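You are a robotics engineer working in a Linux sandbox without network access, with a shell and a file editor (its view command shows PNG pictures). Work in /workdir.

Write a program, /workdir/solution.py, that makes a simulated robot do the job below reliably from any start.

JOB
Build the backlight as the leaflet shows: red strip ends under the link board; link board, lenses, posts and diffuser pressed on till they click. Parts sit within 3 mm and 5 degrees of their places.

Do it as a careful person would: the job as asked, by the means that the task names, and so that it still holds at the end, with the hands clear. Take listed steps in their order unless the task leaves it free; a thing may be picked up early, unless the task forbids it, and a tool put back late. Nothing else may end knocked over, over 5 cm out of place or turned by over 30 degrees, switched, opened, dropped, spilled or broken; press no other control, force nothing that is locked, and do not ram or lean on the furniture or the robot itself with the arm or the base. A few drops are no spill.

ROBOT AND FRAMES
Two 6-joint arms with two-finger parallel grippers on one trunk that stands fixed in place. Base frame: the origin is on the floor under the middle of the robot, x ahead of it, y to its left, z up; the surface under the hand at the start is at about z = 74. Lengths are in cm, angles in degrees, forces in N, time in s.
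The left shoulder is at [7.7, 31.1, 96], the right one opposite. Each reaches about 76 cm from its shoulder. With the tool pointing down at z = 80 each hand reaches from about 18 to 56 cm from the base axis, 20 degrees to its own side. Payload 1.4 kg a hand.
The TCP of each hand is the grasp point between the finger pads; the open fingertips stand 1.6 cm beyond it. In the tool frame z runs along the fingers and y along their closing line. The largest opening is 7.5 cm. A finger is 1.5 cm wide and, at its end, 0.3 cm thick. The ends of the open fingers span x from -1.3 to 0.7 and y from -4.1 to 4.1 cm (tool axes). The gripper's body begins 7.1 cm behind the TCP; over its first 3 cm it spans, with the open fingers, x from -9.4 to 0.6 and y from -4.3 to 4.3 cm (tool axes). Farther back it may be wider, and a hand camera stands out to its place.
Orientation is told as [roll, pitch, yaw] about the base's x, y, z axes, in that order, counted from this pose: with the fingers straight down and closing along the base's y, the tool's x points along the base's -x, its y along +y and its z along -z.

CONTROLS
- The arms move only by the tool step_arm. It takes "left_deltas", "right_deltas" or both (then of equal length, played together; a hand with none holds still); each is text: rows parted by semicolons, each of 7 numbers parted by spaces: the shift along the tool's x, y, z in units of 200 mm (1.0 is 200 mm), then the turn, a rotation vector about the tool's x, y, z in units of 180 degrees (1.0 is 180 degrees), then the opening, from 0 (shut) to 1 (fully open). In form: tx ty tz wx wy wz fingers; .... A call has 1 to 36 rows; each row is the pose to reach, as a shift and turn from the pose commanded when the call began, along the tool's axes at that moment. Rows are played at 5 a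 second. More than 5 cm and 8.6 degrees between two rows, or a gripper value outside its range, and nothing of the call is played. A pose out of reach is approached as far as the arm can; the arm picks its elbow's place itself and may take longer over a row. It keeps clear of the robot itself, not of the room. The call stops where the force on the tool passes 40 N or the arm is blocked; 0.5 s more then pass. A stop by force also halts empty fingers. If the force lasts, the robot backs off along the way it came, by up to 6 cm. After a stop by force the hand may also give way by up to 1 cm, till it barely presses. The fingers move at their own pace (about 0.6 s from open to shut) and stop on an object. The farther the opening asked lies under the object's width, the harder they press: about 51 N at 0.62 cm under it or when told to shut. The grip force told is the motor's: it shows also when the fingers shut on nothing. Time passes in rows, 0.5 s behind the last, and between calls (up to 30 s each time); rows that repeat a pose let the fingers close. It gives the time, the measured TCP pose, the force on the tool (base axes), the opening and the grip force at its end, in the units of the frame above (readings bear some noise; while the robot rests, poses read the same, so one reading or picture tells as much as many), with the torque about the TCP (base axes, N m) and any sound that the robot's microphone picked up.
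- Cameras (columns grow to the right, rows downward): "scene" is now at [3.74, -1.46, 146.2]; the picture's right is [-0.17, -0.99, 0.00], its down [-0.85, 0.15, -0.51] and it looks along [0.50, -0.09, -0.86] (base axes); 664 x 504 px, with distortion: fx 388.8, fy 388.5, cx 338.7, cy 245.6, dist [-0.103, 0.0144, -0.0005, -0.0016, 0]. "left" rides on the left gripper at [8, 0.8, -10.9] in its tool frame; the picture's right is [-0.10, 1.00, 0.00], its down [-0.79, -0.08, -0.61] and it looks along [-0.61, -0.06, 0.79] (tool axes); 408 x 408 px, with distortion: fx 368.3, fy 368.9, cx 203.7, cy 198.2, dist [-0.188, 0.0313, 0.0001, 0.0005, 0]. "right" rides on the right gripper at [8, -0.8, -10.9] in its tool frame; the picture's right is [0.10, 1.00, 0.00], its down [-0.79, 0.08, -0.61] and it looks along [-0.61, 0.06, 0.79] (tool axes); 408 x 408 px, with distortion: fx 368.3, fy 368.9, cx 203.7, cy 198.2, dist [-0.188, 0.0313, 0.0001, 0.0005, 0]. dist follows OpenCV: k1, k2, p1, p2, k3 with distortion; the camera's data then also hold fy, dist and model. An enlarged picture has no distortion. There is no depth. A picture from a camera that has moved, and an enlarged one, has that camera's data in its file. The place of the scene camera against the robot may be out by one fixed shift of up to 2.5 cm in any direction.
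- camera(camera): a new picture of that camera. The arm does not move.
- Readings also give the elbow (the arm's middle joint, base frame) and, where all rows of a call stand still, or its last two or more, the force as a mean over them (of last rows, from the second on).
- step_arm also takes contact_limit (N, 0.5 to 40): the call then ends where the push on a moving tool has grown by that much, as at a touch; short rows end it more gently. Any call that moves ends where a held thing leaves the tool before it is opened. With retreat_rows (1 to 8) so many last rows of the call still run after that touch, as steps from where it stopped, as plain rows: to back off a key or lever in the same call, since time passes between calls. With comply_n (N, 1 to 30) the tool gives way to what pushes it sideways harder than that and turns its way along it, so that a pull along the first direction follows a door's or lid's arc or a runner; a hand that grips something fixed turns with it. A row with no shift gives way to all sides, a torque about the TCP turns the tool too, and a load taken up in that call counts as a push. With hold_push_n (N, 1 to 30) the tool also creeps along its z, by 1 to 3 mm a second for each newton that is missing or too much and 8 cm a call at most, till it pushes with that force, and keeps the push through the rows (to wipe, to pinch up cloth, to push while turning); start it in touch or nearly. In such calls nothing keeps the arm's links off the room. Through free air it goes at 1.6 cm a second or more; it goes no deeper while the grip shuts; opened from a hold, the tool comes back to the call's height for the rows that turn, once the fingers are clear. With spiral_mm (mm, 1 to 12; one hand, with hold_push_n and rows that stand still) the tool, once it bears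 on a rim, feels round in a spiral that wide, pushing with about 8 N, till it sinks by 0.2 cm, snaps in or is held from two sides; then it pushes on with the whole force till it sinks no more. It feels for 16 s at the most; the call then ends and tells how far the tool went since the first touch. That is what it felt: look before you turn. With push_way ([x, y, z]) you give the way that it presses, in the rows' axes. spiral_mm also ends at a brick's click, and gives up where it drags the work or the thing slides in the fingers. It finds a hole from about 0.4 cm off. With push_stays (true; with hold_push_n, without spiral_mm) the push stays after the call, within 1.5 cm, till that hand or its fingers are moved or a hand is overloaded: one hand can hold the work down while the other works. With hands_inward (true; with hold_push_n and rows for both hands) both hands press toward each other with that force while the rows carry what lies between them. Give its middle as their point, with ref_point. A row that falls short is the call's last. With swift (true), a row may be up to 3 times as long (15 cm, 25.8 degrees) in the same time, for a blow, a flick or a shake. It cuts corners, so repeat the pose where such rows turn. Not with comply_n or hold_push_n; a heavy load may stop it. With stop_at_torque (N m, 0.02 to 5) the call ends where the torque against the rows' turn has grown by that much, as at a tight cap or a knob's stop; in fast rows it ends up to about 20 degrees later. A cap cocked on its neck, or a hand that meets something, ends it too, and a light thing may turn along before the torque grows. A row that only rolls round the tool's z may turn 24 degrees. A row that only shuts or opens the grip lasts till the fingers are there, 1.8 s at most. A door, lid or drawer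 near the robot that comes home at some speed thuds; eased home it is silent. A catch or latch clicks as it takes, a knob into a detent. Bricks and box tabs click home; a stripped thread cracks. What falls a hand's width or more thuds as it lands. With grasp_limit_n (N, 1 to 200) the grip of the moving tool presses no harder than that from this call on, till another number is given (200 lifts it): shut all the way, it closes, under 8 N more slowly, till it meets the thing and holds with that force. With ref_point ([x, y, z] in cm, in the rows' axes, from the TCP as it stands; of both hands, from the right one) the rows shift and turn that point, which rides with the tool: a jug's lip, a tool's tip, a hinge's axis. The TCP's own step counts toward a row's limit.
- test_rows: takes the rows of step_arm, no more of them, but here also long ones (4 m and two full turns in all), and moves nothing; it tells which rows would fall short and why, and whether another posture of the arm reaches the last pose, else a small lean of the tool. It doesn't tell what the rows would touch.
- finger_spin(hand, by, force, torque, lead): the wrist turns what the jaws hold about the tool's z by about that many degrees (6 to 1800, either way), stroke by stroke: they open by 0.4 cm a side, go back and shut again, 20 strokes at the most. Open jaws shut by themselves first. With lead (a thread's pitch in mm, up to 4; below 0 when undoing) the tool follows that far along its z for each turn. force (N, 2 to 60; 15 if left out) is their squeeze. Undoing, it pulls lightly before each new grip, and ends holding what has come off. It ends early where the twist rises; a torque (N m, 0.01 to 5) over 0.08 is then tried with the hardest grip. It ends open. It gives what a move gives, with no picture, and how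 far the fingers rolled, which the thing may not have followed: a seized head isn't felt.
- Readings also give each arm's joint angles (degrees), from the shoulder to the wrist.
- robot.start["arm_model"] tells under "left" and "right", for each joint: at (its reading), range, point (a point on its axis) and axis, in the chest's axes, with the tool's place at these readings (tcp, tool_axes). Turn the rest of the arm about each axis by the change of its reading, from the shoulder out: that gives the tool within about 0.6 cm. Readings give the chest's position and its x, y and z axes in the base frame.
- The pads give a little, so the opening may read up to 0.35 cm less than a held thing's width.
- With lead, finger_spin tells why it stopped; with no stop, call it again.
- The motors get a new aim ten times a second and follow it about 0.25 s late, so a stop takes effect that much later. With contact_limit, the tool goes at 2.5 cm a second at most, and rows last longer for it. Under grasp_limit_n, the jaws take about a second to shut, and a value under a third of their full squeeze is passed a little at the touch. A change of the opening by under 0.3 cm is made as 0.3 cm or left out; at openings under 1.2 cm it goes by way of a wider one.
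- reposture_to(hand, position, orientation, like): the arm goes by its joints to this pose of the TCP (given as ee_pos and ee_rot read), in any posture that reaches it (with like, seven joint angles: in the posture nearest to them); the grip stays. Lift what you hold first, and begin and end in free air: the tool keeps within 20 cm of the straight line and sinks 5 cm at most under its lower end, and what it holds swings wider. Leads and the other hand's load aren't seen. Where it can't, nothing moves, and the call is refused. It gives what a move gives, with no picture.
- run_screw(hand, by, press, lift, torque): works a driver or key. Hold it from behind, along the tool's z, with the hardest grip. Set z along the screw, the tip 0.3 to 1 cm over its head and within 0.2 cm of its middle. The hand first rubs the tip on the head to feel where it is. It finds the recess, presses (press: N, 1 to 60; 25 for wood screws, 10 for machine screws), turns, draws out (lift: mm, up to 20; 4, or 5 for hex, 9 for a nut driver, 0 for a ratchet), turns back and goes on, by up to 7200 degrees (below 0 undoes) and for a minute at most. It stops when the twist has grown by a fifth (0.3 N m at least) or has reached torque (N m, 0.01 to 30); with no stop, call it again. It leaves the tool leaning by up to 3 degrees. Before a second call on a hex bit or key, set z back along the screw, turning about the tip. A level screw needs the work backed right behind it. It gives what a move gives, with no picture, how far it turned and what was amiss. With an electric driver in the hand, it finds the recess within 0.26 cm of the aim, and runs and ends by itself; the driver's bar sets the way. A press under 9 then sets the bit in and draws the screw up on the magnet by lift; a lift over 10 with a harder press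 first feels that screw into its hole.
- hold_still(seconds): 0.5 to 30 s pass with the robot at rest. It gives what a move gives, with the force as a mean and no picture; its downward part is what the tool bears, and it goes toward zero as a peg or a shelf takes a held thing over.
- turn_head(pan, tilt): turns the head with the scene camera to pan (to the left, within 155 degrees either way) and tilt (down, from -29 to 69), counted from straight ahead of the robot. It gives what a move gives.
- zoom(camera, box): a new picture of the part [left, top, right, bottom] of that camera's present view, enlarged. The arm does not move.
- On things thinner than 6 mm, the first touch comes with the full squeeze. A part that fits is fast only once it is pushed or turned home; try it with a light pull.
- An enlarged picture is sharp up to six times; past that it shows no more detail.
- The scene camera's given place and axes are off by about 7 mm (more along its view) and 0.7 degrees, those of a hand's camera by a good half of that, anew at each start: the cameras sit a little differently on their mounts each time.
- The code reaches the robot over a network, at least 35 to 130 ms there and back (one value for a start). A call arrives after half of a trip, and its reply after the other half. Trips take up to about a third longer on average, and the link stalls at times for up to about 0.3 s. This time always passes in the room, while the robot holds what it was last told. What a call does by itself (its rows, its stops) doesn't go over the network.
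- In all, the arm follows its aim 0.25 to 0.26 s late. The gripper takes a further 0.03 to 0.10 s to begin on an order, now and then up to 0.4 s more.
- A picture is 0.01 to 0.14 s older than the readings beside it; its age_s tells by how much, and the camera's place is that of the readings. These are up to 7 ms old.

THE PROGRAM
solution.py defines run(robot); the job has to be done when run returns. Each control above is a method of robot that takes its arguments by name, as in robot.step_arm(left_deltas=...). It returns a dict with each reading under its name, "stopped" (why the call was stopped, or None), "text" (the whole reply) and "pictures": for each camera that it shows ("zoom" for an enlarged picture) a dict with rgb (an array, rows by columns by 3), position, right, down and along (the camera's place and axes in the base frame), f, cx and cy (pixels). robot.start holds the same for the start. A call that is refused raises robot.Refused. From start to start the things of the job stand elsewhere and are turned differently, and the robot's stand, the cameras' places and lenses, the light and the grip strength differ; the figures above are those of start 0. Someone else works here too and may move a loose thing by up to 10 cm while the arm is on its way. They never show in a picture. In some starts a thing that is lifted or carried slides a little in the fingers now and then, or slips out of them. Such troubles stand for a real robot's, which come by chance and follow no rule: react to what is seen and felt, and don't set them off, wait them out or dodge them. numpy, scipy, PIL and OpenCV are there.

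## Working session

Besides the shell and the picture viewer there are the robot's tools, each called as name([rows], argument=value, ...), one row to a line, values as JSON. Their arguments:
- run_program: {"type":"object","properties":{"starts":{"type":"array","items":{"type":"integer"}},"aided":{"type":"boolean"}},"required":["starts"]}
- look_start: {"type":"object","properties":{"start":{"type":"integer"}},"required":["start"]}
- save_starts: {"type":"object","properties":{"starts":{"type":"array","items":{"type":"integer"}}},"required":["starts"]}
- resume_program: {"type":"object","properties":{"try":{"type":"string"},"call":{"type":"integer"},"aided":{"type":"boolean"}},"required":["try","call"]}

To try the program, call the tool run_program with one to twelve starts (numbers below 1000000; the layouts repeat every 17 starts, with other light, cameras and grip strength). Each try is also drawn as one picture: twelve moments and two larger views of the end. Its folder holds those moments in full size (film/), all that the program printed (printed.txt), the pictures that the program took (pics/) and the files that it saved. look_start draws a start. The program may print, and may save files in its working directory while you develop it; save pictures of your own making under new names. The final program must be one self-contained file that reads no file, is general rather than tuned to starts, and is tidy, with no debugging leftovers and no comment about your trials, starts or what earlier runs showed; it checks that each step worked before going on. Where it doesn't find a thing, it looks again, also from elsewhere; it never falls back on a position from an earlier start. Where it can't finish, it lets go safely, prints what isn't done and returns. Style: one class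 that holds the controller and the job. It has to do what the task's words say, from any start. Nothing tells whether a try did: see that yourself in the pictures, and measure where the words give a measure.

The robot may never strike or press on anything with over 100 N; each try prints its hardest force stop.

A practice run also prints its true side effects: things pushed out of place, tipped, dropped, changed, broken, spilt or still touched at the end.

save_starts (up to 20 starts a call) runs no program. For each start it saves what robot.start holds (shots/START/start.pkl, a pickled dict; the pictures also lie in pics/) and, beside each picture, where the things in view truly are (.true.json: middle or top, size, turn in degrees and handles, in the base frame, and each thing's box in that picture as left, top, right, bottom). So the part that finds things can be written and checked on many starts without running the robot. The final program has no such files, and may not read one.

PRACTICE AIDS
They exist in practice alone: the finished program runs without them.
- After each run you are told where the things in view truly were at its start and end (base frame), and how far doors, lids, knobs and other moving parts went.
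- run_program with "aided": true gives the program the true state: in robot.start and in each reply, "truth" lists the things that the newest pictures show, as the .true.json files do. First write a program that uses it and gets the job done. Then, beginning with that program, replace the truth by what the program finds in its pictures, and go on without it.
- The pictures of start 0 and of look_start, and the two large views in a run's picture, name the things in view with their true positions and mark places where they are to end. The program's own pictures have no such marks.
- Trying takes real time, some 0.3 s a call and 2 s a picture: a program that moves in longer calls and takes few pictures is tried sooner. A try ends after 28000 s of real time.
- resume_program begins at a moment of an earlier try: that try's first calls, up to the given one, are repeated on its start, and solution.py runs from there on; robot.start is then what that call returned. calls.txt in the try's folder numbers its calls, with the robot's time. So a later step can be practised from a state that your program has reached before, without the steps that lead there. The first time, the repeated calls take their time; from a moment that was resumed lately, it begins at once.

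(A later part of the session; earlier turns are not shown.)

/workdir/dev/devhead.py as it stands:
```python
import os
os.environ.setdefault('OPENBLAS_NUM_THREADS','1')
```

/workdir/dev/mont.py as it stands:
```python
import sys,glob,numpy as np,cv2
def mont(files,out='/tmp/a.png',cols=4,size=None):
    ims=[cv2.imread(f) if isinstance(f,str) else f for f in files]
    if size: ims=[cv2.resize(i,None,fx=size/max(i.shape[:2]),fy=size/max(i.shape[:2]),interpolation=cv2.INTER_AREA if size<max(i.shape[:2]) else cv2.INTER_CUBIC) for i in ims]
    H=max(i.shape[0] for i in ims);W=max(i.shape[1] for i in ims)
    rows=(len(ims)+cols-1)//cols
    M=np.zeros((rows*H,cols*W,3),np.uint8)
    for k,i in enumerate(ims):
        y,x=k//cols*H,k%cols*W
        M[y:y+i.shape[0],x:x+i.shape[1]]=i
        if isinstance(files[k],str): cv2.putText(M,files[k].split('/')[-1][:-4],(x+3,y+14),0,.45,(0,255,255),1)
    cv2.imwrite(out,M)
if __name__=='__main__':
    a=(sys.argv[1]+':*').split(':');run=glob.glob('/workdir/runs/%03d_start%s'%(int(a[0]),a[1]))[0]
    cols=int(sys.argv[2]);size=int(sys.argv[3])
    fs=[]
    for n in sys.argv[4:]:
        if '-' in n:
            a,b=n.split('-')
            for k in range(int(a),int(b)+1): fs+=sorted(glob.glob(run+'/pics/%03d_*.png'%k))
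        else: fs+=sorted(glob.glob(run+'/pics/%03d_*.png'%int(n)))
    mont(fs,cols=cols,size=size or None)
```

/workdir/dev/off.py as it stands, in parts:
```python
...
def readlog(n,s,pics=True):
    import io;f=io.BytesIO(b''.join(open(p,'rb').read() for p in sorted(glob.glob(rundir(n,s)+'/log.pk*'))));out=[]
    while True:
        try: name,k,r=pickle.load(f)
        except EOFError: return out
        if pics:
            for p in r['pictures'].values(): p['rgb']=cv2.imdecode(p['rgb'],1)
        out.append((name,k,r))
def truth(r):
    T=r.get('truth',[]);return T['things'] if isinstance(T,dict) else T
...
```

```bash
cd /workdir; cat src/p6_handle.py
```

```text
    # ------------------------------------------------------------ handling

    def lift(self, arm, height=APPROACH):
        self.glide(arm, self.drawn_in(arm, shifted(self.where(arm), height * Z)))

    def come_over(self, arm, thing, hold):
        """Travels to a point over a loose part and makes sure that the part still lies there."""
        before = self.where(thing)
        self.go(arm, shifted(before @ hold, APPROACH * Z))
        picture, seen = self.look_at(arm, thing)
        if seen or self.observe(picture, thing, ASTRAY, least=max(0.75 - 0.07 * self.mishaps, 0.5)) is not False:
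            return
        self.forget(thing)
        self.rummage(arm, picture, before[:3, 3])
        self.up_to_date &= self.missing(thing.kind) <= 0
        raise RuntimeError(f"the {thing.kind} does not lie as it did")

    def pick(self, grasp):
        arm, thing = grasp.arm, grasp.thing

        def goal(height=0.0):
            return shifted(self.where(thing) @ grasp.hold, height * Z)

        arm.opening = grasp.opening
        self.setbacks.append(goal())
        self.come_over(arm, thing, grasp.hold)
        room = clearance(self.heights(thing), goal(), hand_points(grasp.opening, grasp.width))
        if room < -0.3 or (room > 0.3 and grasp.thin) or joint_margin(self.true_joints(arm, goal())) < 0.3:
            raise RuntimeError(f"the {thing.kind} needs another grasp")
        for height in (1.5, 0.6):
            self.glide(arm, goal(height))
            self.look_at(arm, thing, goal()[:3, 3])
        for _ in range(4):
            miss = twist_to(goal(), self.where(arm))
            if miss[2] < -0.1:
                self.glide(arm, goal(), 0.5, free=False)
            elif norm(miss[:2]) > 0.2 and not grasp.thin:
                self.trim(arm, goal()[:3, 3], miss * (1, 1, 0, 0, 0, 0))
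        self.log("at grasp", twist_to(goal(), self.where(arm)))
        if twist_to(goal(), self.where(arm))[2] < -0.6:
            raise RuntimeError(f"something keeps the fingers from the {thing.kind}")
        if grasp.thin:
            self.push(arm, 3)
        if thing.kind in ROUND:    # its size in a close view tells how far off it is
            self.look_at(arm, thing, carry(self.where(thing), SHAPES[thing.kind].middle), 55)
        offset = twist_to(inverse(self.where(arm)) @ goal(), np.eye(4))
        self.up_to_date, was_up_to_date = False, self.up_to_date
        width = self.grip(arm, 0)
        self.log("width", width, offset)
        if not -0.36 < width - grasp.width < 0.15:
            raise RuntimeError(f"the fingers missed the {thing.kind}")
        # The pads centre the part and turn it square; in their own plane it stays as it lay.
        held = nudged(np.eye(4), offset * (1, 0, 1, 0, 1, 0)) @ inverse(grasp.hold)
        self.reattach(thing, arm, self.where(arm) @ held, [0.1, 0.05, 0.1, 1.5, 1.5, 1])
        arm.grasp, self.up_to_date = grasp, was_up_to_date
        self.lift(arm)
        self.check_hold(arm, self.snap(arm, None if SHAPES[thing.kind].radius > 6 else self.where(arm)[:3, 3]))
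        self.setbacks.pop()

    def check_hold(self, arm, picture):
        """Sees how the held part sits in the fingers, for it may have slid."""
        grasp = arm.grasp
        if self.reply[arm.hand + "_width"] < grasp.width - 0.5:
            raise RuntimeError(f"the {grasp.thing.kind} has left the fingers")
        fits = [self.compare(picture, grasp.thing, doubt) for doubt in (CREPT, SLID)]
        fits = [fit for fit in fits if fit and fit.count >= 24 and fit.share > 0.5]
        if fits:
            self.absorb(max(fits, key=lambda fit: fit.share - 0.06 * (fit is not fits[0])))
        self.log("hold", [(round(fit.share, 2), fit.count, round(fit.surprise)) for fit in fits],
                 twist_to(grasp.thing.local @ grasp.hold, np.eye(4)))
        grasp.hold = inverse(grasp.thing.local)
        return bool(fits)

    def let_go(self, arm, gap):
        self.grip(arm, self.reply[arm.hand + "_width"] + gap)
        arm.grasp = None

    def put_down(self, arm, plan):
        """Sets the held part down on the way to its seat."""
        thing, carried = arm.grasp.thing, plan.tool @ arm.grasp.thing.local

        def goal(height):
            return shifted(carried @ inverse(thing.local), height * Z)

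        self.detour += DETOUR
        self.go(arm, goal(APPROACH))
        picture = self.snap(arm)
        self.check_hold(arm, picture)
        self.take_in(picture, thing)
        if angle(goal(0)[:3, 2], plan.tool[:3, 2]) > 5:
            raise RuntimeError(f"the {thing.kind} has turned in the fingers")
        self.glide(arm, goal(0.6))
        self.glide(arm, goal(0), 0.5, free=False)
        self.push(arm, 2.5, rows=2)
        self.push(arm, 0, rows=1)
        miss = twist_to(self.where(thing), carried)
        self.log("put", miss)
        if norm(miss[:3]) > 1.5:
            self.setbacks.append(plan.tool)
            raise RuntimeError(f"the {thing.kind} does not come down on the table")
        self.let_go(arm, 0.9)
        self.reattach(thing, None, nudged(plan.rest, miss * (1, 1, 0, 0, 0, 1)), [0.2, 0.2, 0.03, 0.7, 0.7, 4])
        self.tie(thing, arm)
        self.lift(arm)
        self.come_over(arm, thing, inverse(self.where(thing)) @ shifted(self.where(arm), -APPROACH * Z))

    def drag(self, plan):
        """Slides a part with the closed fingertips, resting lightly on it or just behind it."""
        arm, thing = plan.arm, plan.thing
        arm.opening = 0.0
        self.come_over(arm, thing, plan.hold)
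        self.glide(arm, shifted(self.where(thing) @ plan.hold, Z))
        self.look_at(arm, thing, self.where(thing)[:3, 3])
        start = self.where(thing) @ plan.hold
        self.setbacks.append(start)
        self.forget(thing)
        self.up_to_date = False
        self.glide(arm, start, 0.5, free=False)
        self.push(arm, 2)
        load = self.loaded(arm, 2)
        path = [self.motor_joints(arm, shifted(start, length * plan.way)) + load for length in np.linspace(1, DRAG + 1, 6)]
        self.play(arm, self.rows_along(arm, path, 0.15))
        self.lift(arm)

    def press(self, arm, hardest):
        """Presses down, harder and harder, till something clicks. Tells whether it did."""
        before, force = self.clicks, 8.0
        while True:
            pushed = self.attempt(self.push, arm, force)
            felt = norm(self.reply[arm.hand + "_ft_force"])
            self.log("push", force, self.reply[arm.hand + "_ft_force"], self.clicks - before)
            harder = min(force + 6, hardest, force * 38 / max(felt, 1))
            if self.clicks > before or harder < force + 1 or not pushed:
                break
            force = harder
        self.attempt(self.push, arm, 0.5, 2)
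        return self.clicks > before

    def look_at_seat(self, arm, near):
        """Sees the held part and the pan in one picture, and makes sure that the pan has not been moved."""
        thing = arm.grasp.thing
        point = carry(self.where(arm), 1.5 * Z) if near and SHAPES[thing.kind].radius < 6 else None
        picture = self.snap(arm, point, 110)
        self.check_hold(arm, picture)
        for node in self.things("strip", "lens") if thing.kind == "lens" else ():
            self.loosen(node, PLAY * (node.parent is self.pan))
        fits = [self.compare(picture, node) for node in self.things() if self.pan in (node, node.parent)]
        fits = [fit for fit in fits if fit and fit.count >= 24]
        self.log("seat", [(fit.node.kind, round(fit.share, 2), fit.count, round(fit.surprise)) for fit in fits])
        if not near and fits and sum(fit.share * fit.count for fit in fits) < 0.5 * sum(fit.count for fit in fits):
            self.up_to_date = False
            raise RuntimeError("the pan is not where it was")
        for fit in fits:
            self.observe(picture, fit.node, least=0.52)
        if thing.kind == "diffuser" or abs(arm.grasp.hold[0, 3]) > 6:    # the hand's camera misses its far end
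            self.observe(self.view_of_pan(), thing, least=0.55)

    def view_of_pan(self):
        """An enlarged picture of the pan from the scene camera."""
        lens = prepare(self.robot.start["pictures"]["scene"])
        pixel = project(lens, carry(inverse(self.where(self.head)), self.where(self.pan)[:3, 3] + 3 * Z))
        box_ = [*(pixel - (125, 95)).astype(int).tolist(), *(pixel + (125, 95)).astype(int).tolist()]
        picture = prepare(self.call("zoom", camera="scene", box=box_)["pictures"]["zoom"])
        picture.camera, picture.turned = self.head, np.eye(4)
        return picture

    def miss(self, thing, goal, where):
        """The twist that takes a part from a pose to its goal, and how far that moves the part's holes sideways."""
        twist = twist_to(goal, where) * (1, 1, 1, 1, 1, thing.kind not in ROUND)
        return twist, norm(twist[:2]) + np.radians(abs(twist[5])) * 0.6 * SHAPES[thing.kind].radius

    def line_up(self, arm, entry):
        """Brings the held part, by looking and trimming, to where the shoulder will lower it into its place."""
        thing = arm.grasp.thing
        for attempt in range(8):
            self.look_at_seat(arm, near=True)
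            where = self.where(thing)
            height = where[2, 3] - entry()[2, 3]
            miss, aside = self.miss(thing, entry(), self.lowered(arm, where, height))
            self.log("miss", height, miss)
            slant = norm(miss[3:5]) / (1 + 0.15 * attempt)
            if not 0.15 < height < 0.9 or norm(miss[:2]) > 0.5 or slant > (1.1 if SHAPES[thing.kind].radius > 6 else 3):
                if height < 0.9:
                    self.lift(arm, 1.2)
                self.glide(arm, self.lowered(arm, entry(), -HOVER) @ inverse(thing.local))
            elif aside > 0.07 + 0.03 * attempt:
                self.trim(arm, where[:3, 3], miss)
            else:
                return
        raise RuntimeError(f"the {thing.kind} can't be lined up")

    def ease_in(self, arm, place):
        """Lowers the held part by the shoulder alone; if it lands on top of its pins, slides it till it drops over them."""
        thing, clicks = arm.grasp.thing, self.clicks
        slide, drop = np.zeros(6), twist_to(self.where(thing), place())[2]
        for attempt in range(9):
            self.trim(arm, self.where(thing)[:3, 3], slide, drop + 0.27)
            self.log("down", twist_to(self.where(thing), place(0)))
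            self.look_at_seat(arm, near=True)
            miss, aside = self.miss(thing, place(UNPRESSED[thing.kind]), self.where(thing))
            self.log("seen down", twist_to(self.where(thing), place(0)))
            if self.clicks > clicks or np.hypot(aside, min(miss[2], 0)) < (0.5 if thing.kind == "diffuser" else 0.22):
                return
            if aside > 0.8 or miss[2] < -0.8:    # something may lie in the way
                self.up_to_date = False
                break
            slide, drop = miss * (1 + 0.15 * (attempt + 1) / max(aside, 0.25)), 0
            if attempt > 3 or (attempt > 0 and aside < 0.12):    # the view does not tell the way: feel round
                slide = miss + np.r_[0.33 * spin(135 * attempt * Z) @ X, 0, 0, 0]
        raise RuntimeError(f"the {thing.kind} came down beside its place")

    def install(self, arm, seat, turn):
        """Takes the held part to its seat, presses it home and lets go."""
        thing = arm.grasp.thing

        def place(height=ENTRY[seat.kind]):
            return shifted(self.site(seat) @ turn, height * Z)

        self.setbacks.append(place(0) @ inverse(thing.local))
        self.go(arm, place(APPROACH) @ inverse(thing.local))
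        self.look_at_seat(arm, near=False)
        tool = place(0) @ inverse(thing.local)
        if (clearance(self.heights(), tool, hand_points(arm.grasp.width)) < -0.3
                or joint_margin(self.true_joints(arm, tool)) < 0.3):
            raise RuntimeError(f"the {thing.kind} has turned in the fingers")
        self.glide(arm, shifted(self.lowered(arm, place(), -HOVER), 0.9 * Z) @ inverse(thing.local))
        self.look_at_seat(arm, near=True)
        self.glide(arm, self.lowered(arm, place(), -HOVER) @ inverse(thing.local))
        self.line_up(arm, place)
        before = self.clicks
        self.ease_in(arm, place)
        if seat.kind in ("strip", "diffuser"):
            self.push(arm, PUSH[seat.kind])
            self.log("pushed", twist_to(self.where(thing), place(0)))
            if twist_to(self.where(thing), place(0))[2] > 0.28 + 0.3 * (seat.kind == "diffuser"):
                raise RuntimeError(f"the {thing.kind} does not go down")
            self.push(arm, 0.5, rows=2)
        elif self.clicks == before and not self.press(arm, min(PUSH[seat.kind] + 2 * len(self.setbacks), 38)):
            arm.grasp.failed = True
            raise RuntimeError(f"the {thing.kind} did not click")
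        self.let_go(arm, 0.6)
        self.reattach(thing, self.pan, place(0), 0.02)
        self.loosen(self.pan, (0.03, 0.03, 0, 0, 0, 0.1))
        seat.thing = thing
        self.setbacks.pop()
        self.lift(arm)
        if seat.kind == "strip":
            self.check_seat(seat, self.snap(arm))

    def check_seat(self, seat, picture):
        """Measures how a part that does not click lies; one that is not down on its place counts as loose again."""
        thing = seat.thing
        home = thing.local
        self.take_in(picture, thing)
        seen = self.observe(picture, thing, (0.2, 0.2, 0.2, 2, 1, 1), least=0.55)
        ends = SHAPES[thing.kind].corners
        apart = norm(carry(thing.local, ends) - carry(home, ends)).max()
        self.log("check", seen, apart, twist_to(thing.local, home))
        if seen is False or apart > (0.36 if seat.kind == "strip" else 0.6):
            seat.thing, self.up_to_date = None, bool(seen) and self.up_to_date
            self.reattach(thing, None, self.where(thing), [0.1, 0.1, 0.1, 1, 1, 1])
            raise RuntimeError(f"the {thing.kind} is not down on its place")
        self.reattach(thing, self.pan, self.where(self.pan) @ home, [0.04, 0.04, 0.03, 0.3, 0.1, 0.2])

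    def press_on(self, spot):
        """Presses with closed fingertips on a spot, given in the pan's frame. Tells whether something clicked."""
        point, options = carry(self.where(self.pan), spot), []
        for arm, lean, roll in itertools.product(self.arms.values(), range(-10, 31, 5), range(-90, 91, 30)):
            axes = spin(heading(point - shoulder(arm.hand)) * Z) @ spin(-lean * Y) @ spin(roll * Z) @ DOWN
            tool = pose(point - FINGER_TIP * axes[:, 2], axes)
            cost = self.visit_costs(arm, tool[None])[0] + abs(lean) / 10 + cramp(arm.hand, tool, 34)
            options.append(Record(cost=cost, arm=arm, tool=tool))
        best = min(options, key=lambda option: option.cost)
        if not np.isfinite(best.cost):
            return False
        best.arm.opening = 0.0
        self.go(best.arm, shifted(best.tool, 2 * Z))
        self.grip(best.arm, 0, rows=2)
        self.glide(best.arm, best.tool, 0.4, free=False)
        clicked = self.press(best.arm, 38)
        self.lift(best.arm, 3)
        return clicked
```

```bash
cd /workdir/dev; export PYTHONPATH=$PYTHONPATH:.; cat z4.py; cat z6.py; cat lg.sh; cat mk.sh; bash lg.sh 32 97 640 860 "seat|hold" 200 | head -150
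```

```text
"""fresh survey on the k-th group of tiles: z4.py v|q run:start:k,k"""
from d3 import *
def groups(L):
    return [k for k,e in enumerate(L) if e[0]=='zoom' and e[1].get('camera')=='scene' and list(e[1]['box'])==[30,100,254,270]]
def loadk(L,i):
    Z_=L[i:i+6];T={}
    for e in Z_:
        for t in truth(e[2]): T[(t['name'],tuple(t['centre']))]=t
    last=[e[2] for e in L[:i] if 'left_ee_pos' in e[2]][-1]
    d=Backlight(Replay(L[0][2],[e[2]['pictures']['zoom'] for e in Z_]));d.reply=last;d.park=lambda a:None
    for h,a in d.arms.items(): a.joints=solve_joints(h,d.read_tool(h))
    return d,list(T.values())
if __name__=='__main__':
  for a in sys.argv[2:]:
    run_,s,ks=a.split(':');L=readlog(int(run_),int(s));G=groups(L);print(G)
    for k in map(int,ks.split(',')):
        d,T=loadk(L,G[k])
        if sys.argv[1]=='v': d.log=lambda *a:print('     ',*map(fmt,a))
        t0=time.time();d.survey();print(s,k,G[k],'%.1fs'%(time.time()-t0));check(d,T)
"""z6.py run:start:k kind : overlays of the guesses of one kind in a fresh survey"""
from z4 import *
run_,s,k=map(int,sys.argv[1].split(':'));kind=sys.argv[2]
L=readlog(run_,s);d,T=loadk(L,groups(L)[k]);ims=[]
oc=d.compare
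def cmp(pic,node,*a,**kw):
    f=oc(pic,node,*a,**kw)
    if f and node.kind==kind and f.share>.4:
        W=nudged(d.where(node),f.twist)
        print(fmt(d.where(node)[:3,3]),fmt(spin_of(d.where(node))),'tw',fmt(f.twist),'sp',fmt(np.sqrt(np.diag(f.spread))),fmt(f.share),fmt(f.surprise))
        c=f.line.pixels.mean(0).astype(int);im=draw(pic,[f],3);r=140*3;x,y=c*3
        ims.append(cv2.resize(im[max(y-r,0):y+r,max(x-r,0):x+r],(800,800)))
    return f
d.compare=cmp;d.find_small=lambda p:None
d.survey();cv2.imwrite('/tmp/a.png',np.hstack(ims[-2:]))
for t in T:
    if NAMES.get(t['name'])==kind: print(t)
#!/bin/bash
# lg.sh run start from to [exclude regex]
awk -v a=$3 -v b=$4 '$1>=a && $1<=b' /workdir/runs/$(printf %03d $1)_start$2/dev.txt | grep -v -E "${5:-zzzz}" | sed -E 's/ +/ /g; s/([^0-9])0\.([0-9])/\1.\2/g' | cut -c1-${6:-150}
#!/bin/bash
cd /workdir; cat dev/devhead.py src/p[0-9]*.py dev/devlib.py "${@/#/dev/}" > solution.py; python3 -m py_compile solution.py
645 969 at grasp [.13 -.09 .05 -.08 -.37 .14]
646 969 target err [.09 -.06 .09] tilt 0/0
647 971 width 1.20 [-.16 -.00 -.05 -.15 -.32 -.14]
649 973 true err [.02 -.10 .10] tilt 0/0
650 975 NOTE the right arm stopped: stopped in row 7 (right hand): the held thing left the tool; the commanded pose is now the measured one
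660 982 blot .89 4.69
660 982 guess post [44.99 -43.17 75.68] 90.08 .47
660 982 guess post [42.80 -43.02 75.68] 90.13 .56
660 982 guess post [43.65 -42.82 75.02] .27 .64
660 982 guess lens [43.96 -43.16 75.02] .29 .47
660 982 guess lens [43.99 -43.20 76.07] 179.73 .31
660 982 guess lens [43.79 -42.40 75.92] 90.23 .60
660 982 guess lens [43.72 -43.50 75.92] 89.75 .54
660 982 blot .61 1.94
660 982 guess post [44.48 -42.55 75.68] 90.15 .50
660 982 guess post [45.85 -44.26 75.67] 89.91 .49
660 982 guess post [44.91 -43.13 75.02] .29 .61
660 982 guess lens [45.23 -43.46 75.02] .29 .50
660 982 guess lens [45.26 -43.50 76.07] 179.68 .29
660 982 guess lens [44.59 -43.60 75.92] 89.73 .20
660 982 guess lens [45.46 -42.91 75.92] 90.25 .53
660 982 SURVEY moved False {'post': 1}
666 982 blot .89 4.63
666 982 guess post [44.97 -43.19 75.68] 90.08 .45
666 982 guess post [42.79 -43.00 75.67] 89.88 .55
666 982 guess post [43.63 -42.82 75.02] .28 .63
666 982 guess lens [43.94 -43.16 75.02] .29 .44
666 982 guess lens [43.97 -43.19 76.07] 179.73 .31
666 982 guess lens [43.79 -42.40 75.92] 90.22 .58
666 982 guess lens [43.69 -43.50 75.92] 89.75 .55
666 982 blot .59 1.85
666 982 guess post [44.46 -42.55 75.68] 90.12 .51
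666 982 guess post [45.84 -44.26 75.67] 89.91 .49
666 982 guess post [44.89 -43.13 75.02] .29 .62
666 982 guess lens [45.21 -43.46 75.02] .28 .49
666 982 guess lens [45.24 -43.50 76.07] 179.70 .29
666 982 guess lens [44.57 -43.60 75.92] 89.73 .29
666 982 guess lens [45.44 -42.91 75.92] 90.25 .53
666 982 SURVEY moved False {'post': 1}
668 993 blot 1.00 10.66
668 993 blot .92 5.70
668 993 guess lens [44.82 -6.89 74.45] .16 .08
668 993 guess lens [44.85 -6.92 75.50] 179.82 .10
668 993 guess lens [44.06 -6.87 75.35] 89.82 -.05
668 993 guess lens [45.12 -6.57 75.35] 90.17 .10
668 993 guess post [44.45 -5.79 75.11] 90.00 .21
668 993 guess post [45.05 -7.90 75.11] 90.01 .20
668 993 guess post [44.46 -6.62 74.45] .16 .17
668 993 blot .91 5.39
668 993 guess lens [42.94 -5.19 74.45] .16 -.00
668 993 guess lens [42.97 -5.22 75.50] 179.86 .03
668 993 guess lens [42.28 -4.75 75.35] 89.89 -.05
668 993 guess lens [43.20 -5.36 75.35] 90.09 -.12
668 993 guess post [43.49 -4.24 75.11] 90.17 .08
668 993 guess post [42.27 -6.07 75.10] 89.88 .01
668 993 guess post [42.64 -4.97 74.45] .16 -.00
668 993 blot .85 4.45
668 993 guess post [36.94 -6.22 75.09] 90.08 .20
668 993 guess post [36.73 -8.41 75.08] 89.96 .24
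668 993 guess post [36.73 -7.08 74.43] .16 .22
668 993 guess lens [36.86 -7.37 74.43] .16 .06
668 993 guess lens [36.87 -7.40 75.48] 179.83 .04
668 993 guess lens [36.23 -7.14 75.33] 89.83 .02
668 993 guess lens [37.33 -7.24 75.33] 90.15 .06
668 993 blot .82 4.68
668 993 guess post [41.00 -7.62 75.10] 90.05 .00
668 993 guess post [41.25 -7.67 75.48] 108.86 .42
668 993 guess post [41.14 -9.81 75.10] 90.01 .09
668 993 guess post [40.87 -8.45 74.44] .16 .14
668 993 guess post [39.72 -7.90 75.52] 50.77 .35
668 993 guess post [39.86 -7.99 75.24] 50.37 .27
668 993 guess lens [41.12 -8.77 74.44] .16 .00
668 993 guess lens [40.62 -8.53 74.95] 34.16 .00
668 993 guess lens [41.14 -8.81 75.49] 179.85 .05
668 993 guess lens [41.33 -8.70 75.60] 149.98 .00
668 993 guess lens [40.40 -8.60 75.34] 89.87 -.06
668 993 guess lens [40.39 -8.34 76.19] 138.54 .25
668 993 guess lens [41.51 -8.53 75.34] 90.18 .13
668 993 blot .81 3.32
668 993 guess post [41.07 -9.36 75.10] 90.04 .07
668 993 guess post [41.39 -11.53 75.09] 90.01 .23
668 993 guess post [41.03 -10.13 74.44] .15 .02
668 993 guess post [40.05 -9.69 75.16] 50.81 .25
668 993 guess lens [41.28 -10.51 74.44] .16 .14
668 993 guess lens [41.30 -10.55 75.49] 179.86 .06
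668 993 guess lens [40.57 -10.35 75.34] 89.85 .01
668 993 guess lens [41.66 -10.19 75.34] 90.17 -.03
668 993 blot .69 3.77
668 993 guess post [45.52 -5.67 75.11] 90.12 .26
668 993 guess post [43.90 -4.19 75.11] 89.93 .24
668 993 guess post [44.42 -4.75 74.45] .15 .12
668 993 guess lens [44.78 -4.97 74.45] .16 .03
668 993 guess lens [44.81 -4.99 75.50] 179.85 .14
668 993 guess lens [44.92 -4.42 75.35] 90.14 .08
668 993 guess lens [44.18 -5.24 75.35] 89.86 .04
668 993 blot .58 1.61
668 993 guess post [44.58 -4.28 75.11] 90.17 .05
668 993 guess post [42.39 -4.40 75.10] 89.85 .09
668 993 guess post [43.23 -4.18 74.45] .16 .16
668 993 guess lens [43.54 -4.38 74.45] .16 .06
668 993 guess lens [43.58 -4.40 75.50] 179.86 .07
668 993 guess lens [43.31 -3.70 75.35] 90.05 .12
668 993 guess lens [43.37 -4.80 75.35] 89.96 -.05
668 993 blot .56 1.88
668 993 guess post [44.23 -7.22 75.10] 90.09 .00
668 993 guess post [42.59 -5.77 75.10] 90.03 .00
668 993 guess post [43.15 -6.28 74.45] .15 -.00
668 993 guess lens [43.47 -6.54 74.45] .16 -.00
668 993 guess lens [43.50 -6.57 75.50] 179.86 -.00
668 993 guess lens [43.63 -5.96 75.35] 90.14 -.14
668 993 guess lens [42.90 -6.79 75.35] 89.86 -.14
670 1004 blot 1.00 12.02
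670 1004 blot 1.00 11.08
670 1004 blot .99 9.79
670 1004 blot .98 8.35
670 1004 blot .98 8.30
670 1004 blot .92 6.32
670 1004 guess lens [41.83 -6.50 74.44] .16 .16
670 1004 guess lens [41.81 -6.49 75.49] 179.84 .07
670 1004 guess lens [41.37 -6.49 75.34] 89.86 .10
670 1004 guess lens [42.46 -6.69 75.35] 90.17 .03
670 1004 guess post [42.05 -5.45 75.10] 90.13 .27
670 1004 guess post [41.65 -7.61 75.10] 89.96 .20
670 1004 guess post [41.97 -6.63 74.44] .16 .17
670 1004 blot .92 5.34
670 1004 guess post [50.21 -4.40 75.12] 90.07 .08
670 1004 guess post [49.66 -6.53 75.12] 89.95 .18
670 1004 guess post [49.79 -6.49 75.46] 108.47 .32
670 1004 guess post [49.87 -5.59 74.47] .16 .18
670 1004 guess lens [49.95 -5.43 74.47] .16 .05
670 1004 guess lens [49.58 -5.54 74.96] 33.39 .14
670 1004 guess lens [49.96 -5.42 75.52] 179.86 .01
670 1004 guess lens [50.21 -5.47 75.63] 149.90 .07
670 1004 guess lens [49.36 -5.40 75.36] 89.87 -.14
670 1004 guess lens [49.50 -5.58 76.00] 139.30 .24
670 1004 guess lens [50.43 -5.68 75.37] 90.17 .18
670 1004 blot .92 6.29
670 1004 guess lens [43.71 -8.03 74.45] .16 .05
670 1004 guess lens [43.70 -8.02 75.50] 179.83 .04
670 1004 guess lens [43.55 -7.58 75.35] 90.03 -.14
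670 1004 guess lens [43.98 -8.60 75.35] 90.03 -.04
670 1004 guess post [44.73 -7.62 75.11] 90.19 .08
670 1004 guess post [42.71 -8.48 75.10] 89.85 .07
670 1004 guess post [43.80 -8.12 74.45] .16 .10
670 1004 blot .90 5.39
670 1004 guess lens [41.39 -9.20 74.44] .16 .22
670 1004 guess lens [41.37 -9.20 75.49] 179.86 .09
670 1004 guess lens [40.95 -9.41 75.34] 89.85 .12
670 1004 guess lens [42.01 -9.07 75.34] 90.15 .03
670 1004 guess post [41.07 -8.17 75.10] 90.05 .27
```

```bash
cd /workdir/dev; export PYTHONPATH=$PYTHONPATH:.; bash lg.sh 32 97 640 900 "seat|hold|guess|blot|miss|peak|err" 160 | head -70; cat d3.py; cat devlib.py
```

```text
645 969 at grasp [.13 -.09 .05 -.08 -.37 .14]
647 971 width 1.20 [-.16 -.00 -.05 -.15 -.32 -.14]
650 975 NOTE the right arm stopped: stopped in row 7 (right hand): the held thing left the tool; the commanded pose is now the measured one
660 982 SURVEY moved False {'post': 1}
666 982 SURVEY moved False {'post': 1}
672 1025 NOTE no post can be reached
681 1044 SURVEY moved False {'post': 1}
712 1156 obs False lens 849 [44.46 -43.83 75.01] .45 44 s4
720 1180 obs False lens 805 [39.65 -5.12 76.01] .62 47 s0
720 1180 obs False lens 805 [39.65 -5.12 76.01] .42 39 s5
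725 1204 obs False board 23 [45.06 9.93 75.86] .58 185 s0
734 1228 obs False lens 849 [44.50 -43.80 75.01] .49 48 s9
734 1228 obs False lens 849 [44.50 -43.80 75.01] .23 40 s3
745 1270 obs False board 23 [45.08 9.94 75.86] .57 91 s1
751 1287 NOTE no post can be reached
761 1295 obs False lens 1095 [47.27 -11.83 75.06] .55 30 s4
761 1295 SURVEY moved False {'post': 1}
767 1295 SURVEY moved False {'post': 1}
798 1412 obs False lens 1450 [44.37 -44.12 75.92] .59 38 s1
798 1412 obs False lens 1450 [44.37 -44.12 75.92] .59 52 s7
807 1439 obs False lens 1407 [39.66 -5.08 76.02] .43 40 s0
807 1439 obs False lens 1407 [39.66 -5.08 76.02] .66 36 s4
807 1439 NOTE no post can be reached
816 1453 obs False lens 1458 [44.04 -43.51 75.01] .48 51 s4
816 1453 SURVEY moved False {'post': 1}
822 1488 NOTE no post can be reached
831 1499 SURVEY moved False {'post': 1}
859 1604 pick post right [43.64 -43.25 75.66] .79 42.73 1.30 [-1.27 -.16 .61] .00 False
866 1616 at grasp [-.03 -.06 -.00 .07 -.16 .30]
868 1618 width 1.17 [-.02 -.08 -.01 -.14 -.24 -.22]
876 1640 put [-.06 .19 .03 .11 .12 .05]
879 1643 pick post right [30.92 -51.28 74.64] 1.92 44.21 1.30 [-1.17 -.15 .88] 24.00 False
887 1654 at grasp [.12 -.10 .06 -.11 -.31 .01]
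889 1656 width 1.20 [-.11 -.03 -.14 -.04 -.33 -.02]
897 1670 put [-.03 .03 .09 -.03 -.14 -.08]
900 1673 pick post right [44.17 -21.78 74.01] .50 1.39 1.30 [-.13 -.02 1.87] 12.13 False
from off import *
class Replay:
    """feeds stored tiles to survey()"""
    Refused=KeyError
    def __init__(s,start,tiles): s.start=start;s.tiles=list(tiles);s.k=0
    def zoom(s,**k): s.k+=1;return {'pictures':{'zoom':s.tiles[(s.k-1)%len(s.tiles)]}}
def load(run,s):
    if run==8:
        L=pickle.load(open(rundir(8,s)+'/log.pkl','rb'));L=[('start',{},L[0])]+L[1];i=[k for k,e in enumerate(L) if e[0]=='camera'][0];Z_=L[i+1:i+6]
    else:
        L=readlog(run,s);i=[k for k,e in enumerate(L) if e[0]=='zoom' and e[1].get('camera')=='scene'][0]-1;Z_=L[i+1:i+7]
    T={}
    for e in L[i:i+7]:
        for t in truth(e[2]): T[(t['name'],tuple(t['centre']))]=t
    last=[e[2] for e in L[:i+1] if 'left_ee_pos' in e[2]][-1]
    st=L[0][2] if L[0][0]=='start' else pickle.load(open('/workdir/shots/%d/start.pkl'%(s%17),'rb'))
    d=Backlight(Replay(st,[e[2]['pictures']['zoom'] for e in Z_]));d.reply=last;d.park=lambda a:None
    for h,a in d.arms.items(): a.joints=solve_joints(h,d.read_tool(h))
    return d,list(T.values())
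def check(d,T):
    T=[t for t in T if t['name'] in NAMES];pan=[t for t in T if 'pan' in t['name']][0]
    M=true_pose(pan)@inverse(d.where(d.pan));used=set();o=[]
    for n in d.things(*NAMES.values()):
        W=M@d.where(n);c=SHAPES[n.kind].corners;mid=carry(W,(c.min(0)+c.max(0))/2)
        k=int(np.argmin([norm(mid-t['centre'])+9*(NAMES[t['name']]!=n.kind) for t in T]));t=T[k];e=mid-t['centre'];tilt=angle(W[:3,2],Z);used.add(k)
        ax=angle(W[:3,2],true_pose(t)[:3,2]) if t['tilt'] in(0,90) and n.kind!='board' else abs(tilt-t['tilt'])
        if n.kind=='pan': continue
        if norm(e)>.6 or ax>5 or abs(e[2])>.15: o.append('%s %s err %s tilt %.0f/%d ax %.0f'%(n.kind,t['centre'],e,tilt,t['tilt'],ax))
    o+=['MISSING %s %s'%(t['name'],t['centre']) for k,t in enumerate(T) if k not in used]
    print('   ',{k:d.missing(k) for k in COUNT if d.missing(k)},'\n     '.join(o))
if __name__=='__main__':
  for a in sys.argv[2:]:
    run_,ss=a.split(':')
    for s in map(int,ss.split(',')):
        d,T=load(int(run_),s)
        if sys.argv[1]=='v': d.log=lambda *a:print('     ',*map(fmt,a))
        t0=time.time();d.survey();print(s,'%.1fs'%(time.time()-t0));check(d,T)

import pickle,time,traceback,zlib
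np.set_printoptions(precision=2,suppress=True,linewidth=200)
NAMES={'backlight pan':'pan','light strip':'strip','frosted lens':'lens','support post':'post','link board':'board','framed diffuser':'diffuser'}
class Tap:
    def __init__(s,robot):
        s._r=robot;s.start=robot.start;s.Refused=robot.Refused;s.n=0;s.f=open('log.pk','wb');s.truth=[];s.part=0
        if len(s.start.get('pictures',{}))<3:
            s.start=dict(robot.hold_still(seconds=.5));s.start['pictures']={c:robot.camera(camera=c)['pictures'][c] for c in('scene','left','right')}
        s.dump(('start',{},s.start))
    def dump(s,e):
        name,k,r=e;r=dict(r);r['pictures']={c:{**p,'rgb':cv2.imencode('.png',np.ascontiguousarray(p['rgb']))[1]} for c,p in r.get('pictures',{}).items()}
        if s.f.tell()>35e6: s.part+=1;s.f=open('log.pk%d'%s.part,'wb')
        pickle.dump((name,k,r),s.f);s.f.flush()
    def __getattr__(s,name):
        def call(**k):
            r=getattr(s._r,name)(**k);s.n+=1;s.dump((name,k,r))
            if r.get('pictures'):
                T=r.get('truth',[]);s.truth=T['things'] if isinstance(T,dict) else T
            return r
        return call
LOG=open('dev.txt','w',buffering=1) if not os.environ.get('OFFLINE') else None
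def say(*a): print(*a,file=LOG)
def true_pose(t):
    k=NAMES[t['name']];return pose(t['centre'],spin((t['yaw']+(180 if k=='post' and t['tilt']>45 else 0))*Z)@spin((90 if t['tilt']>60 else 0)*Y))@pose((0,0,-t['size'][2]/2))
def fmt(x):
    if isinstance(x,(float,np.floating)): return '%.2f'%x
    if isinstance(x,(tuple,list)): return '('+' '.join(fmt(y) for y in x)+')'
    if isinstance(x,np.ndarray): return '['+' '.join('%.2f'%y for y in x.ravel())+']'
    return str(x)
class TimeUp(Exception): pass
class Dev(Backlight):
    limit=1900;stop_after=None;prefill=0
    def log(s,*a):
        if a[0] not in('guess','blot','peak') or s.robot.n>12: say(s.robot.n,'%.0f'%s.reply['time_s'],*map(fmt,a))
    def note(s,t): s.log('NOTE',str(t))
    def call(s,c,**k):
        if s.reply['time_s']>s.limit: raise TimeUp()
        r=Backlight.call(s,c,**k)
        if r.get('heard'): s.log('HEARD',r['heard'])
        return r
    def tru(s,thing):
        """true and estimated middle, in the pan's frame"""
        T=[t for t in s.robot.truth if NAMES.get(t['name'])==thing.kind];P=[t for t in s.robot.truth if 'pan' in t['name']]
        if P: s.tp=true_pose(P[0])
        if not T or not hasattr(s,'tp') or not s.pan: return ''
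        c=SHAPES[thing.kind].corners;m=carry(s.tp@inverse(s.where(s.pan))@s.where(thing),(c.min(0)+c.max(0))/2)
        t=min(T,key=lambda t:norm(m-t['centre']))
        return 'err %s tilt %.0f/%d'%(fmt(m-t['centre']),angle(s.where(thing)[:3,2],Z),t['tilt'])
    def check_hold(s,arm,pic):
        r=Backlight.check_hold(s,arm,pic);s.log('  true',s.tru(arm.grasp.thing));return r
    def find_pan(s,plan):
        r=Backlight.find_pan(s,plan)
        for seat in s.seats[:s.prefill]: seat.thing=s.new_thing(seat.kind,seat.local.copy(),[.02]*6,s.pan)
        s.prefill=0;return r
    def survey(s):
        r=Backlight.survey(s);s.log('SURVEY moved',r,{k:s.missing(k) for k in COUNT if s.missing(k)});return r
    def observe(s,picture,node,doubt=0,least=0.62,**finger):
        s.last=None;r=Backlight.observe(s,picture,node,doubt,least,**finger);f=s.last
        if r is False or (r and f.surprise>12 and least>0): s.log('   obs',r,node.kind,node.number,s.where(node)[:3,3],f.share,f.count,'s%.0f'%f.surprise)
        return r
    def compare(s,*a,**k): s.last=Backlight.compare(s,*a,**k);return s.last
    def grip(s,arm,o,rows=4):
        if o==0 and getattr(s,'target',None) is not None and s.target in s.nodes: s.log('  target',s.tru(s.target))
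        return Backlight.grip(s,arm,o,rows)
    def pick(s,g): s.target=g.thing;Backlight.pick(s,g);s.target=None
    def drag(s,p): s.log('DRAG',p.thing.kind,p.arm.hand,s.where(p.thing)[:3,3],p.way,p.cost);Backlight.drag(s,p)
    def press_on(s,spot): s.log('PRESS',spot);r=Backlight.press_on(s,spot);s.view_of_pan();s.log('  true',[(t['centre'],t['tilt']) for t in s.robot.truth if t['name'] in('framed diffuser','backlight pan')]);return r
    def fill(s,seat):
        s.log('==== SEAT',sum(x.thing is not None for x in s.seats),seat.kind);Backlight.fill(s,seat)
def run(robot):
    d=Dev(Tap(robot))
    try: d.build()
    except TimeUp: d.log('TIME UP')
    except Exception: say(traceback.format_exc());print(traceback.format_exc()[-300:])
    print('filled',sum(x.thing is not None for x in d.seats),'t',d.reply['time_s'])
```

```bash
cd /workdir/dev; export PYTHONPATH=$PYTHONPATH:.; cat off.py q5.py pv.py; python3 - <<'E'
from off import *
L=readlog(32,97)
print([(k,e[0],e[1].get('camera')) for k,e in enumerate(L) if 650<=k<=860 and e[0] in('camera','zoom')])
E
```

```text
import os,glob,sys
os.environ['OFFLINE']='1';os.environ['OPENBLAS_NUM_THREADS']='1'
_f='/tmp/all_%d.py'%os.getuid();_s=''.join(open(f).read() for f in sorted(glob.glob('/workdir/src/p[0-9]*.py'))+['/workdir/dev/devlib.py']);open(_f,'w').write(_s);exec(compile(_s,_f,'exec'))
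from mont import mont
def rundir(n,s): return glob.glob('/workdir/runs/%03d_start%s'%(n,s))[0]
def readlog(n,s,pics=True):
    import io;f=io.BytesIO(b''.join(open(p,'rb').read() for p in sorted(glob.glob(rundir(n,s)+'/log.pk*'))));out=[]
    while True:
        try: name,k,r=pickle.load(f)
        except EOFError: return out
        if pics:
            for p in r['pictures'].values(): p['rgb']=cv2.imdecode(p['rgb'],1)
        out.append((name,k,r))
def truth(r):
    T=r.get('truth',[]);return T['things'] if isinstance(T,dict) else T
def rtool(r,h): return pose(r[h+'_ee_pos'],Rotation.from_euler('xyz',r[h+'_ee_rot'],degrees=True).as_matrix()@DOWN)
def draw(pic,fits,k=2):
    im=cv2.resize(np.clip(pic.rgb,0,255).astype(np.uint8)[...,::-1],None,fx=k,fy=k,interpolation=cv2.INTER_CUBIC)
    for f in fits:
        if f is None: continue
        for (u,v),g in zip(f.line.pixels,f.found):
            cv2.circle(im,(int((u+.5)*k*16-8),int((v+.5)*k*16-8)),12,(0,255,0) if g>.5 else (0,0,255),-1,cv2.LINE_AA,4)
    return im
"""q5.py run start call,call : overlays of fits at these pictures"""
from rp import *
import sys
run,st,ns=int(sys.argv[1]),sys.argv[2],[int(x) for x in sys.argv[3].split(',')]
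M=module(run,st);globals().update({k:v for k,v in vars(M).items() if not k.startswith('__')})
from off import draw
ims=[];keep={}
class D(M.Dev):
    def compare(s,pic,node,*a,**k):
        f=M.Dev.compare(s,pic,node,*a,**k)
        if s.robot.n in ns: keep.setdefault(s.robot.n,(pic,{}))[1].setdefault(node.number,f)
        return f
play(M,D,max(ns)+1)
for n in ns:
    pic,fs=keep[n];ims.append(draw(pic,list(fs.values()),2)[...,::-1].copy());print(n,[(f.node.kind,round(f.share,2),f.count) for f in fs.values() if f])
mont([i[...,::-1].copy() for i in ims],cols=3,size=640)
from off import *
def pics(run,s,ns):
    L=readlog(run,s,False);return [cv2.imdecode(list(L[n][2]['pictures'].values())[-1]['rgb'],1)[...,::-1] for n in ns]
if __name__=='__main__':
    ims=[]
    for a in sys.argv[3:]:
        r,s,n=a.split(':');ims+=pics(int(r),s,[int(x) for x in n.split(',')])
    mont([np.ascontiguousarray(i) for i in ims],cols=int(sys.argv[1]),size=int(sys.argv[2]))
[(655, 'zoom', 'scene'), (656, 'zoom', 'scene'), (657, 'zoom', 'scene'), (658, 'zoom', 'scene'), (659, 'zoom', 'scene'), (660, 'zoom', 'scene'), (661, 'zoom', 'scene'), (662, 'zoom', 'scene'), (663, 'zoom', 'scene'), (664, 'zoom', 'scene'), (665, 'zoom', 'scene'), (666, 'zoom', 'scene'), (668, 'camera', 'right'), (670, 'camera', 'right'), (672, 'camera', 'right'), (676, 'zoom', 'scene'), (677, 'zoom', 'scene'), (678, 'zoom', 'scene'), (679, 'zoom', 'scene'), (680, 'zoom', 'scene'), (681, 'zoom', 'scene'), (683, 'camera', 'right'), (685, 'camera', 'right'), (687, 'camera', 'right'), (689, 'camera', 'right'), (691, 'camera', 'right'), (693, 'camera', 'right'), (695, 'camera', 'right'), (697, 'camera', 'right'), (701, 'camera', 'left'), (703, 'camera', 'left'), (705, 'camera', 'left'), (707, 'camera', 'left'), (710, 'camera',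 'right'), (712, 'camera', 'right'), (714, 'camera', 'right'), (716, 'camera', 'right'), (718, 'camera', 'right'), (720, 'camera', 'right'), (723, 'camera', 'left'), (725, 'camera', 'left'), (727, 'camera', 'left'), (729, 'camera', 'left'), (732, 'camera', 'right'), (734, 'camera', 'right'), (736, 'camera', 'right'), (738, 'camera', 'right'), (740, 'camera', 'right'), (742, 'camera', 'right'), (745, 'camera', 'left'), (747, 'camera', 'left'), (749, 'camera', 'left'), (751, 'camera', 'left'), (756, 'zoom', 'scene'), (757, 'zoom', 'scene'), (758, 'zoom', 'scene'), (759, 'zoom', 'scene'), (760, 'zoom', 'scene'), (761, 'zoom', 'scene'), (762, 'zoom', 'scene'), (763, 'zoom', 'scene'), (764, 'zoom', 'scene'), (765, 'zoom', 'scene'), (766, 'zoom', 'scene'), (767, 'zoom', 'scene'), (770, 'camera', 'right'), (772, 'camera', 'right'), (774, 'camera', 'right'), (776, 'camera', 'right'), (778, 'camera', 'right'), (780, 'camera', 'right'), (782, 'camera', 'right'), (784, 'camera', 'right'), (787, 'camera', 'left'), (789, 'camera', 'left'), (791, 'camera', 'left'), (793, 'camera', 'left'), (796, 'camera', 'right'), (798, 'camera', 'right'), (800, 'camera', 'right'), (802, 'camera', 'right'), (804, 'camera', 'right'), (807, 'camera', 'left'), (811, 'zoom', 'scene'), (812, 'zoom', 'scene'), (813, 'zoom', 'scene'), (814, 'zoom', 'scene'), (815, 'zoom', 'scene'), (816, 'zoom', 'scene'), (818, 'camera', 'right'), (820, 'camera', 'right'), (822, 'camera', 'right'), (826, 'zoom', 'scene'), (827, 'zoom', 'scene'), (828, 'zoom', 'scene'), (829, 'zoom', 'scene'), (830, 'zoom', 'scene'), (831, 'zoom', 'scene'), (833, 'camera', 'right'), (835, 'camera', 'right'), (837, 'camera', 'right'), (839, 'camera', 'right'), (841, 'camera', 'right'), (843, 'camera', 'right'), (845, 'camera', 'right'), (847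, 'camera', 'right'), (850, 'camera', 'left'), (852, 'camera', 'left'), (854, 'camera', 'left'), (856, 'camera', 'left'), (859, 'camera', 'right')]
```

```bash
cd /workdir/dev; export PYTHONPATH=$PYTHONPATH:.; python3 pv.py 3 520 32:97:657,712,734,798,822,859; python3 - <<'E'
from off import *
L=readlog(32,97,False)
for k in (657,660,712,734,798,859):
    print(k,[(t['centre'],t['tilt'],t['yaw']) for t in truth(L[k][2]) if t['name']=='support post'])
E
```

```text
657 [([45.7, -43.9, 75.6], 90, -118.0), ([45.3, 4.2, 75.8], 0, 65.0), ([44.7, -2.6, 75.8], 0, 77.0)]
660 [([45.7, -43.9, 75.6], 90, -118.0), ([45.3, 4.2, 75.8], 0, 65.0), ([44.7, -2.6, 75.8], 0, 77.0)]
712 [([45.7, -43.9, 75.6], 90, -118.0), ([45.3, 4.2, 75.8], 0, 65.0), ([44.7, -2.6, 75.8], 0, 77.0)]
734 [([45.7, -43.9, 75.6], 90, -118.0), ([45.3, 4.2, 75.8], 0, 65.0), ([44.7, -2.6, 75.8], 0, 77.0)]
798 [([45.7, -43.9, 75.6], 90, -118.0), ([45.3, 4.2, 75.8], 0, 65.0), ([44.7, -2.6, 75.8], 0, 77.0)]
859 [([45.7, -43.9, 75.6], 90, -118.0), ([45.3, 4.2, 75.8], 0, 65.0), ([44.7, -2.6, 75.8], 0, 77.0)]
```

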